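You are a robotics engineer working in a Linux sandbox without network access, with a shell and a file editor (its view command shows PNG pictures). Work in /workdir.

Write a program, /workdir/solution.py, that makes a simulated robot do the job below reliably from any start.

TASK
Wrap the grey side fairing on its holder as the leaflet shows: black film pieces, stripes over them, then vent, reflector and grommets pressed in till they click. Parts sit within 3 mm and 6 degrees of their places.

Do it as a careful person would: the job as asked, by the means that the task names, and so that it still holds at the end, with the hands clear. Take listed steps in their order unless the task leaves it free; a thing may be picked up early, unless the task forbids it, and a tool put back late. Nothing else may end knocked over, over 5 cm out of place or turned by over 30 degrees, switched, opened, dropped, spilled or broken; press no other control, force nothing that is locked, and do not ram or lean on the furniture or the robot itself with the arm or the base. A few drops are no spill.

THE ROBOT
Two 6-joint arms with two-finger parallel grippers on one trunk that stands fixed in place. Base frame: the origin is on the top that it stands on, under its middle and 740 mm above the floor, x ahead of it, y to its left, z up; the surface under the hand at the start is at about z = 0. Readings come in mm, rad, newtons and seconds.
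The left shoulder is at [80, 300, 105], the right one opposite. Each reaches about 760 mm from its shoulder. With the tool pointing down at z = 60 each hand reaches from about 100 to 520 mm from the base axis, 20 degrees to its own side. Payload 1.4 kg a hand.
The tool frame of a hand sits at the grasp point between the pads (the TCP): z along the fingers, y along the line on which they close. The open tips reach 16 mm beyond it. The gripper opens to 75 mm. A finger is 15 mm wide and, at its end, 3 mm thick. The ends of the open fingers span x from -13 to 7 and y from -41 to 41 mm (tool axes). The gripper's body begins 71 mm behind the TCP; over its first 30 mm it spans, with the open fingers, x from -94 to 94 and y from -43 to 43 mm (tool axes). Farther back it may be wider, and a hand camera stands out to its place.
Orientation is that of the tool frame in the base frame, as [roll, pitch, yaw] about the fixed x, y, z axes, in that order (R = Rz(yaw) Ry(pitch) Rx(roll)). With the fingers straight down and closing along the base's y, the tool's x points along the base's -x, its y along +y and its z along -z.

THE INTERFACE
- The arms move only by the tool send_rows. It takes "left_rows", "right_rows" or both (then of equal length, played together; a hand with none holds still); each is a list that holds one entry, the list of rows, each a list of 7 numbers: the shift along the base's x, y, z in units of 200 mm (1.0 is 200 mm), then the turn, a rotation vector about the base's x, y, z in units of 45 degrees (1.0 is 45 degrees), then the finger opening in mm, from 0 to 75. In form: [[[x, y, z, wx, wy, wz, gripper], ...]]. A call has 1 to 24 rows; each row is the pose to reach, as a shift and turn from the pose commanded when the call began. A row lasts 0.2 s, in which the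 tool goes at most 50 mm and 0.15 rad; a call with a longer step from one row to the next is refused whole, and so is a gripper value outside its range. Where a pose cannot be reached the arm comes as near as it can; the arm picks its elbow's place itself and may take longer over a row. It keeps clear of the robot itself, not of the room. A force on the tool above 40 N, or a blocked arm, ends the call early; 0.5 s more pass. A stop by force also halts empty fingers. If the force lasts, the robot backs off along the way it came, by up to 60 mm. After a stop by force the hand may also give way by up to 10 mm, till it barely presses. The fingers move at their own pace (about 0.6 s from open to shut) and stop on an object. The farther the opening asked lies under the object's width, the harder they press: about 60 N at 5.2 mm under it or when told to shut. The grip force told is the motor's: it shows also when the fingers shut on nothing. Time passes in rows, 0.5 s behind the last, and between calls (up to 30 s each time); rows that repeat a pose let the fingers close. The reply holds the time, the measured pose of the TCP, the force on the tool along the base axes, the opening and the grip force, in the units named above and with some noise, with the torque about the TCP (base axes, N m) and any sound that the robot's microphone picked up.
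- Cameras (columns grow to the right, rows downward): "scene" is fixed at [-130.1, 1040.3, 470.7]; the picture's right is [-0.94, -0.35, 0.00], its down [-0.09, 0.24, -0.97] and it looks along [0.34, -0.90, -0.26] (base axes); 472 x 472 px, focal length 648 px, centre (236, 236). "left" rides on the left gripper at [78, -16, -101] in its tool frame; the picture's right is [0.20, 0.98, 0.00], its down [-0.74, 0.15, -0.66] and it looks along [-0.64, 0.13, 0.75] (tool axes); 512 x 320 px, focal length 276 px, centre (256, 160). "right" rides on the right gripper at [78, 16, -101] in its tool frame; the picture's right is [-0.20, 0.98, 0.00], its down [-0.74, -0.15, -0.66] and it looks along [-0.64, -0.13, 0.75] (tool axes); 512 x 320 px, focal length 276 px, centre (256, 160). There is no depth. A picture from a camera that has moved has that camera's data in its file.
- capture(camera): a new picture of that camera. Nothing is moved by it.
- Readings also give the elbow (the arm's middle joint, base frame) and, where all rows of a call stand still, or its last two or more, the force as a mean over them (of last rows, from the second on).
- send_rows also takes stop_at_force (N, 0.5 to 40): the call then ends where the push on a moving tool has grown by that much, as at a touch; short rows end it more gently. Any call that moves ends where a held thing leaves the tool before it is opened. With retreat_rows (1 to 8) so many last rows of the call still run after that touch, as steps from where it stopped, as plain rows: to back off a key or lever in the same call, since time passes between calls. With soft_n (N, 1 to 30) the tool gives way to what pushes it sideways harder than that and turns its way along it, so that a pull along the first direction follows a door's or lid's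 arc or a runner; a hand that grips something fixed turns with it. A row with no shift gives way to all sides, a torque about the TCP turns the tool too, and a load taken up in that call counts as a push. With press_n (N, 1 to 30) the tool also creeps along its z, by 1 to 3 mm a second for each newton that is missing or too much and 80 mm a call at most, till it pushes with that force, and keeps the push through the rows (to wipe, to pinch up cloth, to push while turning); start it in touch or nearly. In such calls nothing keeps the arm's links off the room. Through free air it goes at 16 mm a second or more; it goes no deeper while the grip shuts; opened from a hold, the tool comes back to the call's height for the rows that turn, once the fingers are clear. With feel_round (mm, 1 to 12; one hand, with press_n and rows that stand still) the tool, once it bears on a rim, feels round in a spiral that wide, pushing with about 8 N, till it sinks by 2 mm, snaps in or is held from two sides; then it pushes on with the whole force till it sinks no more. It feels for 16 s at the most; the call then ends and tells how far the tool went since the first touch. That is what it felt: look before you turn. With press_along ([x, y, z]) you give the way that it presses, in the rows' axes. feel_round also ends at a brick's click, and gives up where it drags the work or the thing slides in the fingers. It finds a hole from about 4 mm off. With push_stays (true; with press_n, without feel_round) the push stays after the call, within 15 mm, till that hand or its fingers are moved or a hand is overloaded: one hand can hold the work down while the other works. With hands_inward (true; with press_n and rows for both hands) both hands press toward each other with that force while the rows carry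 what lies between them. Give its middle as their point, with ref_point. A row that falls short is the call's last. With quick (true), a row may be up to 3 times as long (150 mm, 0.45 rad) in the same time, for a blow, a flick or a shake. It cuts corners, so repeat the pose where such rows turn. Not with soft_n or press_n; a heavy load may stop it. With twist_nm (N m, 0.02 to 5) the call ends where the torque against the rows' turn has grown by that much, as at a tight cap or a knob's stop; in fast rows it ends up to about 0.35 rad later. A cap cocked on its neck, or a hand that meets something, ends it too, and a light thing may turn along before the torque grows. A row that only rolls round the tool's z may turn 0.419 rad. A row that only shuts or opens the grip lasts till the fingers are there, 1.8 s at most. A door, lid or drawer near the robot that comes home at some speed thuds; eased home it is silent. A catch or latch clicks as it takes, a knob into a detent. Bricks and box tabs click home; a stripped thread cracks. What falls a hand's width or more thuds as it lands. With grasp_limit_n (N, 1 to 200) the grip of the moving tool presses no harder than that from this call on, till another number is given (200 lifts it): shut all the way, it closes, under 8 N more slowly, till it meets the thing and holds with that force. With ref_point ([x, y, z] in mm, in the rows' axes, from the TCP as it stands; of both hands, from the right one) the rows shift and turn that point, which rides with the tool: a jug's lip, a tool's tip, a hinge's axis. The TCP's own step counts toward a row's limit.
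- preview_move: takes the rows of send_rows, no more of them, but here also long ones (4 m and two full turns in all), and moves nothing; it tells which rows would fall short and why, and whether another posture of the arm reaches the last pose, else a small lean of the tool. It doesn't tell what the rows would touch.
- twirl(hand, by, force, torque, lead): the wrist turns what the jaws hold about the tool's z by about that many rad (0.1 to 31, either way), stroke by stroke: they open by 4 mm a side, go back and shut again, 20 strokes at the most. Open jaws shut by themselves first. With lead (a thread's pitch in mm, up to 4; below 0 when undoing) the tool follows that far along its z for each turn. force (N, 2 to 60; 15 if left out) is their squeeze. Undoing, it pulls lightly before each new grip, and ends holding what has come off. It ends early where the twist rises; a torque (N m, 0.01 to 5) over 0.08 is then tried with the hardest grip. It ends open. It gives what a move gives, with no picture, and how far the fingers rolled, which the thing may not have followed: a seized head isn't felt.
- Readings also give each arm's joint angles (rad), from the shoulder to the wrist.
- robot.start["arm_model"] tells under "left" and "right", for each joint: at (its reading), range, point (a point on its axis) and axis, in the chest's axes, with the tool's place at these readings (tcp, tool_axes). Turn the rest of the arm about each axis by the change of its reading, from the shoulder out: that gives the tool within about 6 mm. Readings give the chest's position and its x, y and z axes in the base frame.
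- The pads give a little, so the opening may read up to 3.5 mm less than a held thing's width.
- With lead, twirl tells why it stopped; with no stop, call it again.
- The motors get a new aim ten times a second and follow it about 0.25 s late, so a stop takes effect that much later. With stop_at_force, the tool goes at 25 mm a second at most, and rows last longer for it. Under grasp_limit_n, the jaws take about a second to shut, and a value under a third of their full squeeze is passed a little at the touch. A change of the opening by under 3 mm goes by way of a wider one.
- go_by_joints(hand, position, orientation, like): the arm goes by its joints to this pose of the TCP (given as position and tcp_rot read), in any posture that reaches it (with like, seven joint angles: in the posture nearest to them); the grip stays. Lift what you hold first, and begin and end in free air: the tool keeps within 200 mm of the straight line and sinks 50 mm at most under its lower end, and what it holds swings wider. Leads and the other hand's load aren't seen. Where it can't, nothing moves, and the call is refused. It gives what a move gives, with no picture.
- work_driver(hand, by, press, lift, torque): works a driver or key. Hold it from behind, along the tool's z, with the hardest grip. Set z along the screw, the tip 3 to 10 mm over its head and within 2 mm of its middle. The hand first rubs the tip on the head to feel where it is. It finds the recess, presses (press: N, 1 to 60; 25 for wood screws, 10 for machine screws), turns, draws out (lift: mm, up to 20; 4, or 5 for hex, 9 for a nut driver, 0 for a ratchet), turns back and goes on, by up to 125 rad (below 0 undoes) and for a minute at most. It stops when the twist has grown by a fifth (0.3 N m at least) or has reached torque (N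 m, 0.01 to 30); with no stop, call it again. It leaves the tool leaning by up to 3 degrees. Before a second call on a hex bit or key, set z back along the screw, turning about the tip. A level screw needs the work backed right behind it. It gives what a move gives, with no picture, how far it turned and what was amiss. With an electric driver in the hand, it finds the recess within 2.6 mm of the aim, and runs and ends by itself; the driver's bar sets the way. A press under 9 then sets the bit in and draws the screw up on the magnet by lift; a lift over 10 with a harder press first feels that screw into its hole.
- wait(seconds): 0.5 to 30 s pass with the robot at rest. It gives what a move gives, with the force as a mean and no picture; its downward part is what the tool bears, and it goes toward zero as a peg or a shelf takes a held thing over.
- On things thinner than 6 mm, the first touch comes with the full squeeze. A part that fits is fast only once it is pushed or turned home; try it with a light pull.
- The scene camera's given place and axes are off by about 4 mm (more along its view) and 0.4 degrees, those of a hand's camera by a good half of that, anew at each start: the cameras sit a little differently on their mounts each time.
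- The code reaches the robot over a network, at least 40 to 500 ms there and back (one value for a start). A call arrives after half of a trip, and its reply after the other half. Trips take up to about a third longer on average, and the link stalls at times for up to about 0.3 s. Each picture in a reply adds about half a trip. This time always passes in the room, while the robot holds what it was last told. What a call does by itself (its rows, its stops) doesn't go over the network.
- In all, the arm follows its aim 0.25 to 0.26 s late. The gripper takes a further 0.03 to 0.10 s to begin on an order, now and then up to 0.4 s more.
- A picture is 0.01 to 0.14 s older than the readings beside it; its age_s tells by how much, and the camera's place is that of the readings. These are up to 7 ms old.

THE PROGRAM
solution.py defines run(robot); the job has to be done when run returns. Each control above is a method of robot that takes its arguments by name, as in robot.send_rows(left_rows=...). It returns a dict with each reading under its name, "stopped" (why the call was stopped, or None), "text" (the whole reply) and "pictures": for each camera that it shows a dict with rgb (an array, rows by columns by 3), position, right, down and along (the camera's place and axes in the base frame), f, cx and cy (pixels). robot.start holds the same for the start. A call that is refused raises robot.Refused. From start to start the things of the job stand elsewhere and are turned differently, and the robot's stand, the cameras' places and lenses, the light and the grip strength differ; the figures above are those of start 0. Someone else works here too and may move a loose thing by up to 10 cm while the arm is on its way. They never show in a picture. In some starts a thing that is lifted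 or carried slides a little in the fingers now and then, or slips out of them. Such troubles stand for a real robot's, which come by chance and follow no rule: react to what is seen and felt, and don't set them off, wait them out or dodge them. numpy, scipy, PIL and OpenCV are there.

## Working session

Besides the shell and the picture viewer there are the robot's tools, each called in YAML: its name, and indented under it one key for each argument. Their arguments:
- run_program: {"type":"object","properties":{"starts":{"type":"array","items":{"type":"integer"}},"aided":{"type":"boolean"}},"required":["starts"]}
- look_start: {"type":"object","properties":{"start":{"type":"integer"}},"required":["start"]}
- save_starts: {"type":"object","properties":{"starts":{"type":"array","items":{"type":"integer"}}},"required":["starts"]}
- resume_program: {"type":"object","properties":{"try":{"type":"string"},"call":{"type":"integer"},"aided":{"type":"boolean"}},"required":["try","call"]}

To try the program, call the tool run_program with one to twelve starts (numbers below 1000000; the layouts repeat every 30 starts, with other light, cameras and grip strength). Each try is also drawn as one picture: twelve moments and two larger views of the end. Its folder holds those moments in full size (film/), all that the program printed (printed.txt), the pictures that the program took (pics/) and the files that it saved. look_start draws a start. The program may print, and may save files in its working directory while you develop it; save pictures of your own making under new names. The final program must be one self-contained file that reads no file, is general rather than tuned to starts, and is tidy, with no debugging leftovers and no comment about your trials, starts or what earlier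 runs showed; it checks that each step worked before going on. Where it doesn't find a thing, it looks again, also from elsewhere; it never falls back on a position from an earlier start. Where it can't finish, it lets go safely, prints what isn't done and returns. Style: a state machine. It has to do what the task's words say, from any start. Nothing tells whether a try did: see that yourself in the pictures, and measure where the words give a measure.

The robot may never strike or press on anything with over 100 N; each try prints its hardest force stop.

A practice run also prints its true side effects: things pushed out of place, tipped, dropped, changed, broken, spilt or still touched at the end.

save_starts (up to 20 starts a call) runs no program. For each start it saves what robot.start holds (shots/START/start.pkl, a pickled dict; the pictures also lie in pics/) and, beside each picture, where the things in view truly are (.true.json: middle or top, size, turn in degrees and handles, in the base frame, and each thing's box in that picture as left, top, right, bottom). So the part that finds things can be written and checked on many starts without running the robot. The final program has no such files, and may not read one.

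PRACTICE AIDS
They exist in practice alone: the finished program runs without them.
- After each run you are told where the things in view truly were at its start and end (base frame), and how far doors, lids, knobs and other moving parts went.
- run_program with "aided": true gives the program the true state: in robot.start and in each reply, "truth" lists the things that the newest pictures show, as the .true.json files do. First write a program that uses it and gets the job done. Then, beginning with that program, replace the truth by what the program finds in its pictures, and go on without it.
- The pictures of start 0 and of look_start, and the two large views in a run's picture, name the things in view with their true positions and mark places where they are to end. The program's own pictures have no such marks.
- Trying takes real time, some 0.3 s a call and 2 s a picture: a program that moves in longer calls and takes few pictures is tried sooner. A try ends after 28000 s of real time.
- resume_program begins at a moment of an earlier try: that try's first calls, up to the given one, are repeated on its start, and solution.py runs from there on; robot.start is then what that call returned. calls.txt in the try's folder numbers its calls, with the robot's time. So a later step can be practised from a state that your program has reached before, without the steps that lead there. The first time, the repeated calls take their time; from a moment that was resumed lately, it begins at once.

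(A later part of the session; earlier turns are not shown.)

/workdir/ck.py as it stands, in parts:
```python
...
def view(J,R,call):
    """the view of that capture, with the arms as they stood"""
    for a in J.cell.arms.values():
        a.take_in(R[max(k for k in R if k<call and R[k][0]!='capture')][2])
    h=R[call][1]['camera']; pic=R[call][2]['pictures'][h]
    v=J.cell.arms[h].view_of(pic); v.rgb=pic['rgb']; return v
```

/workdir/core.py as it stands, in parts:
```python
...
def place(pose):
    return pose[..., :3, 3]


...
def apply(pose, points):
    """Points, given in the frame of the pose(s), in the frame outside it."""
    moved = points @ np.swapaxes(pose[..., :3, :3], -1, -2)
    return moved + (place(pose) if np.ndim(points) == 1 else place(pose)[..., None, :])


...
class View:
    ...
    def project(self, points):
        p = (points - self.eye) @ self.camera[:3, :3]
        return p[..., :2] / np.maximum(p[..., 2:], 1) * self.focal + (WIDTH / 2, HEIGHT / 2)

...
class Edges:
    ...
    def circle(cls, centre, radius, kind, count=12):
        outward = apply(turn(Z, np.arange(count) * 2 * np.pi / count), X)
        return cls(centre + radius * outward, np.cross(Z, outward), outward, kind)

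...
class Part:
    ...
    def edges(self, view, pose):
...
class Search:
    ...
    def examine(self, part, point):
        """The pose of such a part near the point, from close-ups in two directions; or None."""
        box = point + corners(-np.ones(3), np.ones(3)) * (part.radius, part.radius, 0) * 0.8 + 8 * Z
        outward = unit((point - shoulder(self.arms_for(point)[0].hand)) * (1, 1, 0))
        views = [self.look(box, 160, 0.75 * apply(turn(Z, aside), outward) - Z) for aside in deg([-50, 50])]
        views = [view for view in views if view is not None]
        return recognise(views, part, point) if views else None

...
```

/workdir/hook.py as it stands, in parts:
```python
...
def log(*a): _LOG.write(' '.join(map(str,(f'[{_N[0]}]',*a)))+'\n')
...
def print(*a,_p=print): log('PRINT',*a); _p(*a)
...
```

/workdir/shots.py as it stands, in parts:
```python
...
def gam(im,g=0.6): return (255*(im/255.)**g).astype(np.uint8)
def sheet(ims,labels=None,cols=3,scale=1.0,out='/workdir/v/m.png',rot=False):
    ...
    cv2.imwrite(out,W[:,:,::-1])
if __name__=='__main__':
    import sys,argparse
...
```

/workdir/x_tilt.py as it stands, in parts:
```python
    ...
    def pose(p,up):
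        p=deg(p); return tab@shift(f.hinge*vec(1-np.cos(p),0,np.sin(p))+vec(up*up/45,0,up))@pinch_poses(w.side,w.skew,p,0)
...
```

View /workdir/v/m.png

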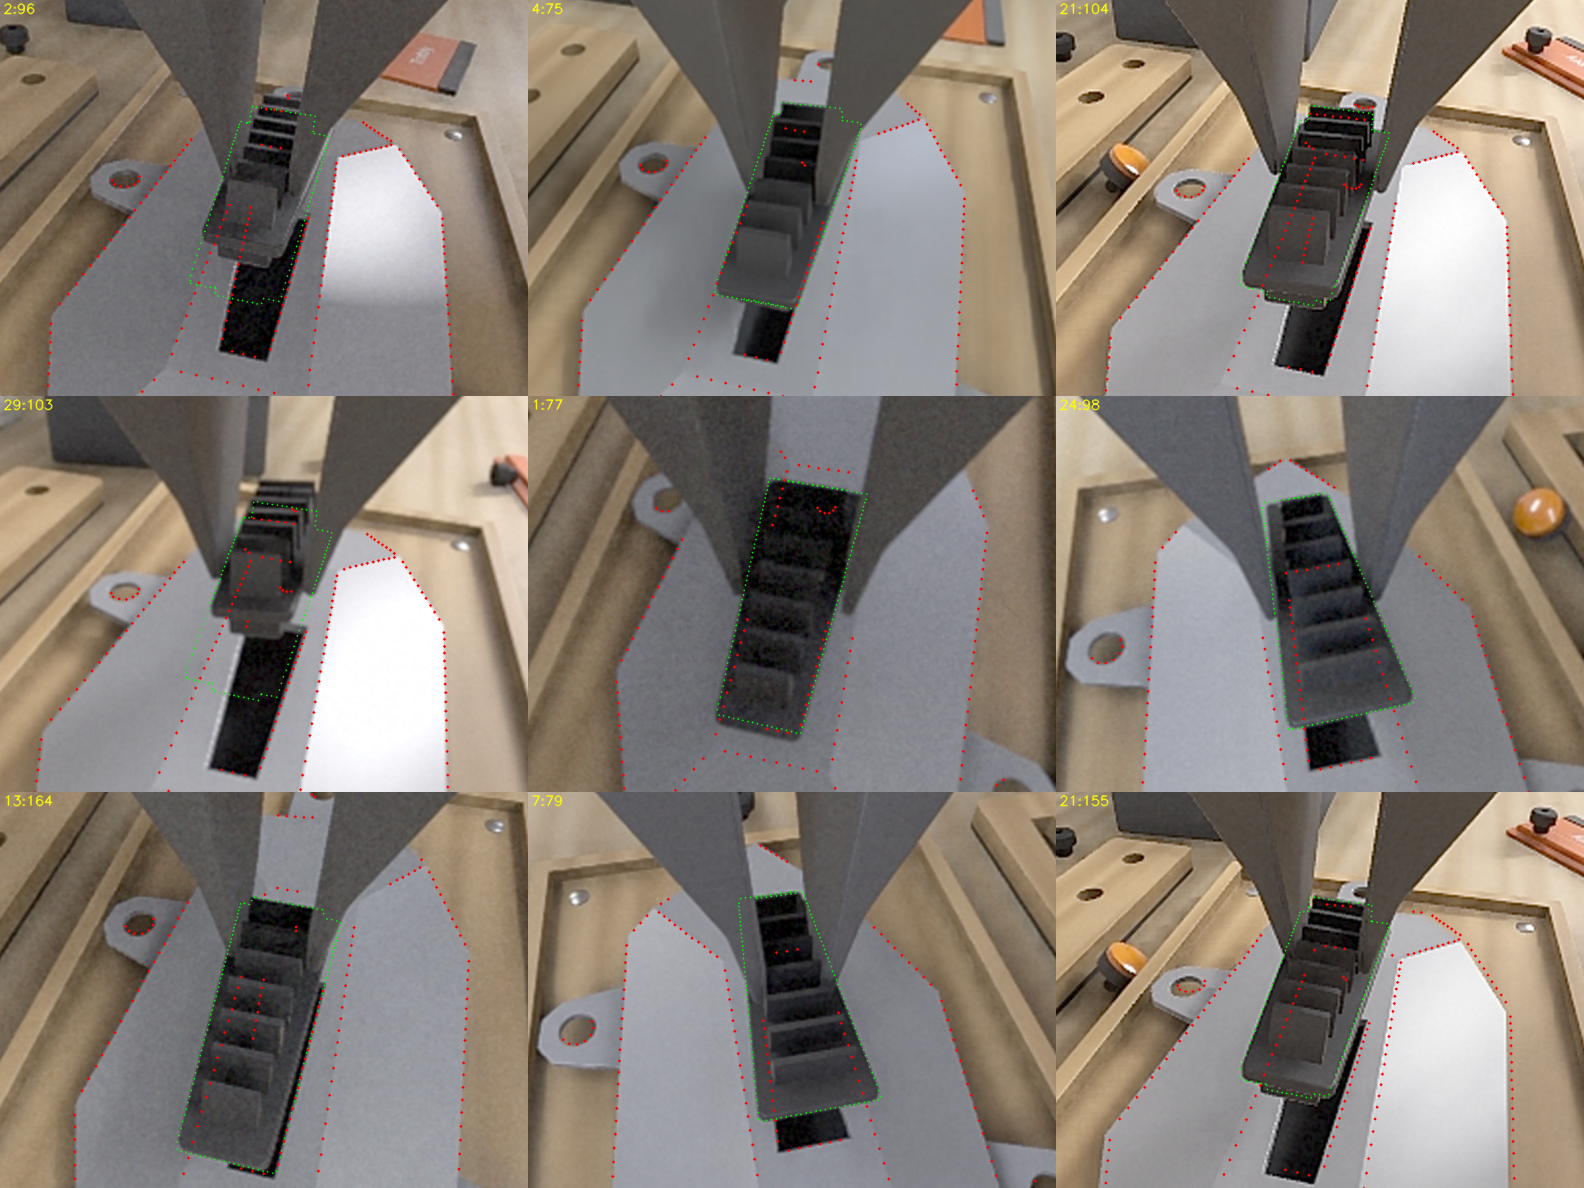

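```bash
cd /workdir && for s in 8 23 26 16; do echo == $s; grep -E "examine|plan |Trouble" runs/061_start$s/log.txt | cut -c1-110 | head -14; done; ls runs/061_start8 runs/061_start8/pics | head -20; ls runs/061_start8/pics | wc -l; cat tl.py | head -20
```

```text
== 8
[61] examine vent [222. 149.  11.] (array([220.2, 147.1,   6.1]), 'tilt 3')
[61] plan vent left vent cost 0.1 lean -10 roll 0 op 38 pick z [ 0.1   0.16 -0.98] x [-0.72 -0.67 -0.18] place
[109] examine reflector [537.  73.  11.] (array([532.1,  70.1,   7.8]), 'tilt 0')
[109] plan reflector left reflector cost 0.4 lean -20 roll 0 op 39 pick z [ 0.32  0.11 -0.94] x [-0.88 -0.33 -
[156] examine grommet [ 262. -365.   11.] (array([ 263.4, -359. ,   19.4]), 'tilt 0')
[156] plan grommet right grommet 2 cost 0.0 lean 0 roll 0 op 33 pick z [-0.  0. -1.] x [ 0.16 -0.99 -0.  ] pla
[214] PRINT Trouble: the grommet does not find its hole
[270] examine grommet [ 288. -416.   11.] (array([ 286.3, -414.1,    8.8]), 'tilt 86')
[270] plan grommet right None cost 0.4 lean -90 roll 0 op 34 pick z [ 0.08  0.03 -1.  ] x [-0.98  0.18 -0.07] 
[287] examine grommet [ 310. -379.   10.] (array([ 309.2, -375.3,   10. ]), 'tilt 93')
[287] plan grommet right None cost 1.9 lean -90 roll 0 op 34 pick z [ 0.22 -0.18 -0.96] x [-0.5  -0.87  0.04] 
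[304] examine grommet [ 310. -379.   10.] (array([ 310.6, -371.8,    9.6]), 'tilt 91')
[304] plan grommet right None cost 1.1 lean -90 roll 0 op 33 pick z [ 0.17 -0.1  -0.98] x [-0.41 -0.91  0.02] 
[320] examine grommet [ 310. -379.   10.] (array([ 310.4, -373.5,    8.9]), 'tilt 94')
== 23
[79] examine vent [172.  15.  11.] (array([174.6,  17. ,   8.4]), 'tilt 5')
[79] plan vent right vent cost 0.1 lean 0 roll 0 op 38 pick z [ 0.03  0.08 -1.  ] x [-0.97  0.25 -0.01] place 
[144] examine reflector [ 539. -161.   11.] (array([ 535.4, -160.5,    6.1]), 'tilt 0')
[144] plan reflector right reflector cost 0.3 lean 10 roll 0 op 39 pick z [ 0.02  0.17 -0.98] x [0.11 0.98 0.1
[181] examine grommet [ 481. -290.   11.] (array([ 484.4, -288.6,    5.1]), 'tilt 1')
[181] plan grommet right grommet 2 cost 1.2 lean -30 roll 0 op 33 pick z [ 0.04 -0.5  -0.87] x [-0.12  0.86 -0
[225] examine grommet [ 259. -312.   11.] (array([ 258.7, -309.1,    6.9]), 'tilt 1')
[225] plan grommet right grommet 3 cost 0.0 lean 0 roll 0 op 33 pick z [-0.01 -0.   -1.  ] x [ 0.45  0.89 -0.0
[320] examine grommet [ 433. -559.   11.] None
[324] examine grommet [ 431. -560.   11.] None
[327] examine grommet [ 430. -562.   11.] None
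[330] examine grommet [ 430. -561.   11.] None
[333] examine grommet [ 431. -561.   11.] None
[336] examine grommet [ 430. -562.   11.] None
== 26
[52] examine vent [433. -19.  11.] None
[55] examine vent [433. -16.  11.] None
[58] examine vent [432. -16.  11.] None
[61] examine vent [433. -16.  11.] None
[64] examine vent [433. -16.  11.] None
[67] examine vent [432. -16.  11.] None
[70] examine vent [434. -16.  11.] None
[73] examine vent [432. -16.  11.] None
[76] examine vent [432. -16.  11.] None
[79] examine vent [432. -16.  11.] None
[82] examine vent [433. -15.  11.] None
[85] examine vent [433. -16.  11.] None
[88] examine vent [433. -16.  11.] None
[91] examine vent [432. -16.  11.] None
== 16
[52] examine vent [ 473. -246.   11.] None
[130] examine vent [174. 174.  11.] (array([174. , 175.1,   4. ]), 'tilt 2')
[130] plan vent left None cost 0.0 lean 0 roll 0 op 38 pick z [-0.04  0.   -1.  ] x [0.1 1.  0. ] place z [ 0.
[146] examine vent [230. 180.  10.] (array([230., 180.,   6.]), 'tilt 1')
[146] plan vent right vent cost 1.2 lean -20 roll 0 op 38 pick z [ 0.35  0.02 -0.94] x [-0.94 -0.01 -0.35] pla
[193] examine reflector [511.  -1.  11.] (array([512.5,   2.2,   6.6]), 'tilt 1')
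[193] plan reflector right reflector cost 0.4 lean -20 roll 0 op 39 pick z [ 0.31  0.14 -0.94] x [-0.88 -0.34 
[255] examine grommet [230. 134.  11.] (array([230.4, 134.1,   5.5]), 'tilt 1')
[255] plan grommet right grommet 2 cost 0.0 lean 0 roll 0 op 34 pick z [-0.01  0.02 -1.  ] x [-1.    0.06  0.0
[287] examine grommet [ 309. -293.   11.] (array([ 305.7, -294.3,    8.9]), 'tilt 0')
[287] plan grommet right grommet 3 cost 0.0 lean 0 roll 0 op 34 pick z [-0.  0. -1.] x [ 0.35 -0.94 -0.  ] pla
[313] examine grommet [ 243. -362.   11.] (array([ 237.2, -363.7,    7.6]), 'tilt 89')
[313] plan grommet right None cost 0.3 lean -80 roll 0 op 34 pick z [-0.16  0.01 -0.99] x [-0.99 -0.06  0.16] 
[329] examine grommet [ 251. -500.   11.] (array([ 260.5, -498.8,    7.5]), 'tilt 94')
runs/061_start8:
log.txt
pics
printed.txt
solution.py

runs/061_start8/pics:
000_left.json
000_left.png
000_right.json
000_right.png
000_scene.json
000_scene.png
006_left.json
006_left.png
008_left.json
008_left.png
012_left.json
012_left.png
015_left.json
3184
import json,pickle,numpy as np
def things(i):
    out={}
    L=[]
    for c in ('scene','left','right'):
        d=json.load(open(f'shots/{i}/pics/000_{c}.true.json'))
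        for t in d['things']:
            k=(t['name'],tuple(t['centre']))
            if k not in out: out[k]=t; L.append(t)
    return L
```

```bash
cd /workdir && cat > t_ex.py <<'E'
"""t_ex.py run:call ... the two examine views before that call, with the recognised pose"""
import sys,ck,core,cv2,numpy as np,re
from core import *
from shots import sheet,gam
np.set_printoptions(precision=1,suppress=True)
ims=[];names=[]
def crop(v,part,P,near,k=4,h=50):
    im=np.ascontiguousarray(cv2.resize(gam(v.rgb,0.6),None,fx=k,fy=k,interpolation=cv2.INTER_CUBIC))
    im[np.kron(v.covered,np.ones((k,k)))>0]//=2
    if P is not None:
        for p in v.project(apply(P,part.edges(v,P).points)): cv2.circle(im,tuple((k*p).astype(int).tolist()),1,(0,255,0),-1)
    c=(k*v.project(near)).astype(int); x=np.clip(c[0]-k*h,0,k*(512-2*h)); y=np.clip(c[1]-k*h,0,k*(320-2*h))
    return np.ascontiguousarray(im[y:y+2*k*h,x:x+2*k*h][::-1,::-1])
if __name__=='__main__':
  for s in sys.argv[1:]:
    run,call=s.split(':'); call=int(call); J=ck.job(run,call); R=ck.rec(run); w=J.work
    caps=[k for k in R if R[k][0]=='capture']; before=[k for k in caps if k<=call][-2:]; after=[k for k in caps if k>call][:1]
    print(s,place(w.pose),w.pose[:3,2]*100)
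    for c in before+after: ims.append(crop(ck.view(J,R,c),w.part,w.pose,place(w.pose),*((4,50) if w.part.round else (2,100)))); names.append(f'{run[9:]}:{c}')
  sheet(ims,names,6,0.66)
E
python3 t_ex.py 061_start1:272 061_start1:427 061_start1:437 061_start24:125 061_start21:211 061_start4:168 061_start2:70 061_start29:92
```

```text
061_start1:272 [ 236.1 -229.6   13.1] [-96.2 -26.8  -4.6]
061_start1:427 [ 167.9 -220.9   12.5] [ 46.6  55.8 -68.7]
061_start1:437 [ 169.5 -219.     7.5] [  1.4   0.7 100. ]
061_start24:125 [426.5 -52.5   8.5] [-70.6   2.3  70.8]
061_start21:211 [ 409.5 -132.9   10.3] [-60.8 -40.1  68.6]
061_start4:168 [281.5 157.9   9. ] [ -0.9   1.2 100. ]
061_start2:70 [538.7  82.4   8. ] [ 7.3 -2.4 99.7]
061_start29:92 [214.6 140.2   7.7] [ 0.5 -4.9 99.9]
```

View /workdir/v/m.png

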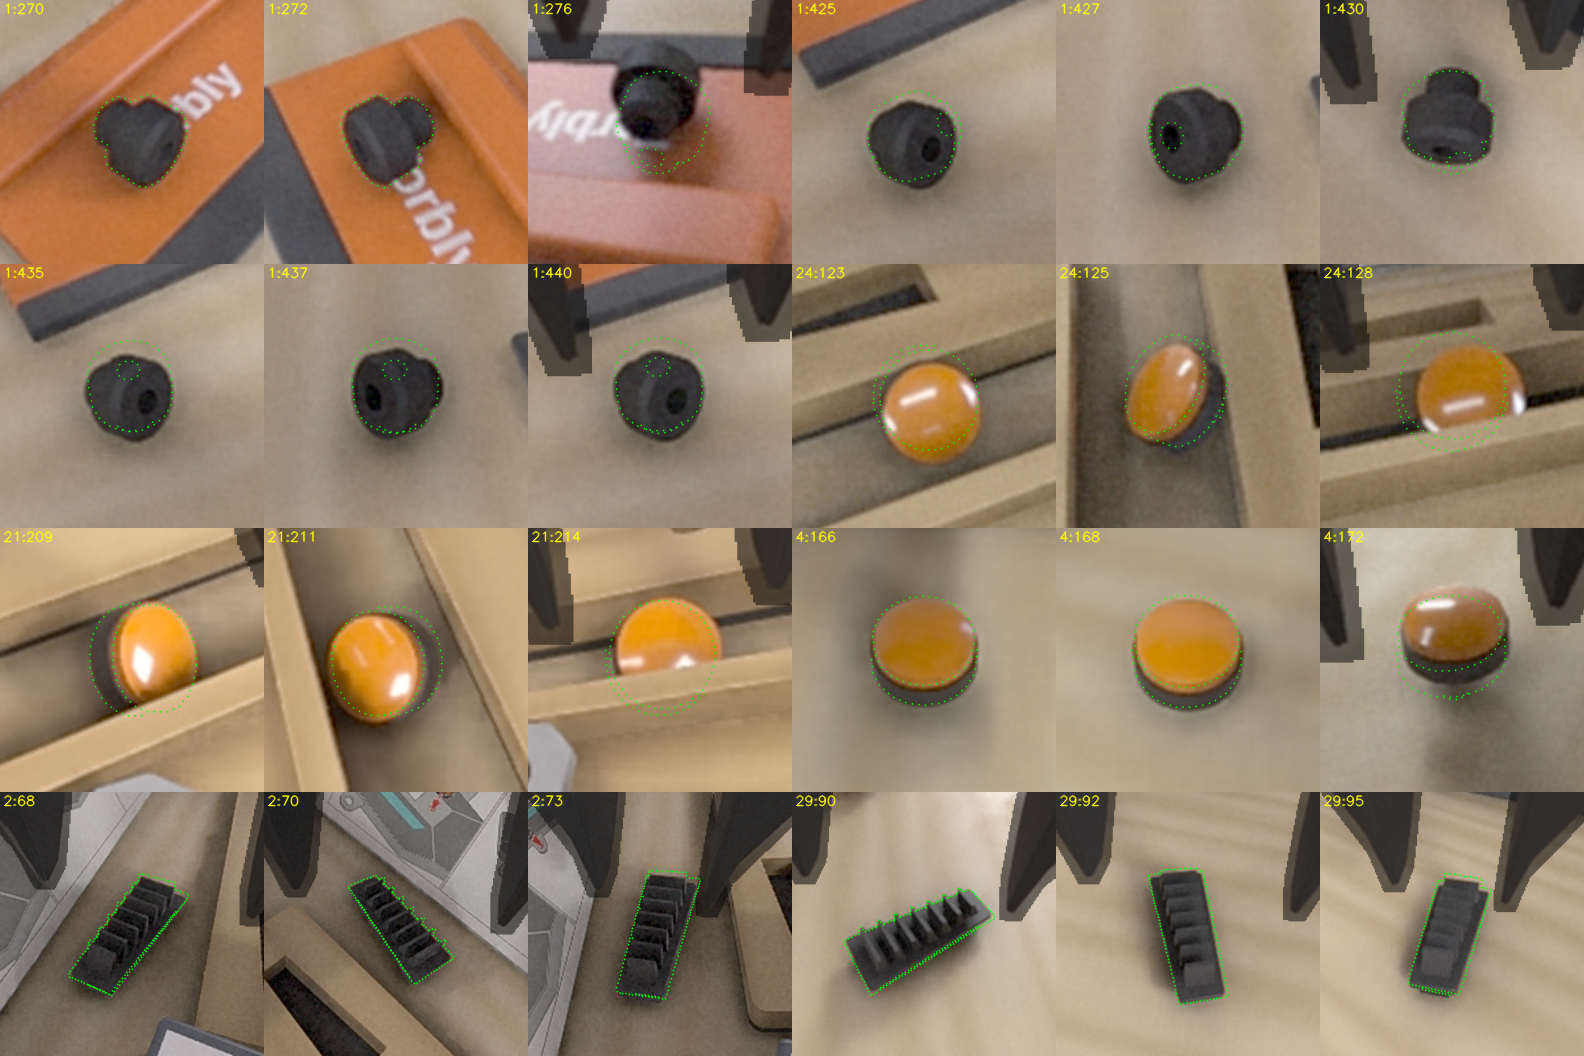

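```bash
cd /workdir && grep -m3 "examine.*None" runs/061_start8/log.txt; grep -m8 "examine.*None" runs/061_start16/log.txt | tail -3; python3 - <<'E'
import glob,cv2,numpy as np,re,subprocess
from shots import sheet,gam
ims=[];names=[]
def first(s,k=0): return int(re.findall(r'\[(\d+)\] examine.*None',open(f'runs/061_start{s}/log.txt').read())[k])
for s,c in ((26,52),(23,320),(16,52),(8,first(8)),(16,first(16,3))):
    fs=sorted((int(f.split('/')[-1].split('_')[0]),f) for f in glob.glob(f'runs/061_start{s}/pics/*.png'))
    for n,f in [x for x in fs if x[0]<=c][-3:]:
        ims.append(np.ascontiguousarray(gam(cv2.imread(f)[...,::-1],0.6)[::-1,::-1])); names.append(f'{s}:{n}')
sheet(ims,names,3,0.9)
E
grep -E "^\[(5[0-2])\]" runs/061_start26/log.txt | cut -c1-100 | head; grep -E "^\[(31[89]|320)\]" runs/061_start23/log.txt | cut -c1-100 | head
```

```text
[842] examine grommet [ 559. -519.   11.] None
[845] examine grommet [ 560. -519.   11.] None
[849] examine grommet [ 556. -518.   11.] None
[1384] examine grommet [459.  16.  11.] None
[1385] examine grommet [ 404. -252.   11.] None
[1385] examine grommet [ 552. -278.   11.] None
[51] scan unseen 726 [('v', 433, -19, 0.1), ('g', 317, -190, 0.5)]
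[52] examine vent [433. -19.  11.] None
[319] scan unseen 93 [('g', 409, 81, 0.9), ('g', 433, -559, 0.1)]
[320] examine grommet [ 433. -559.   11.] None
```

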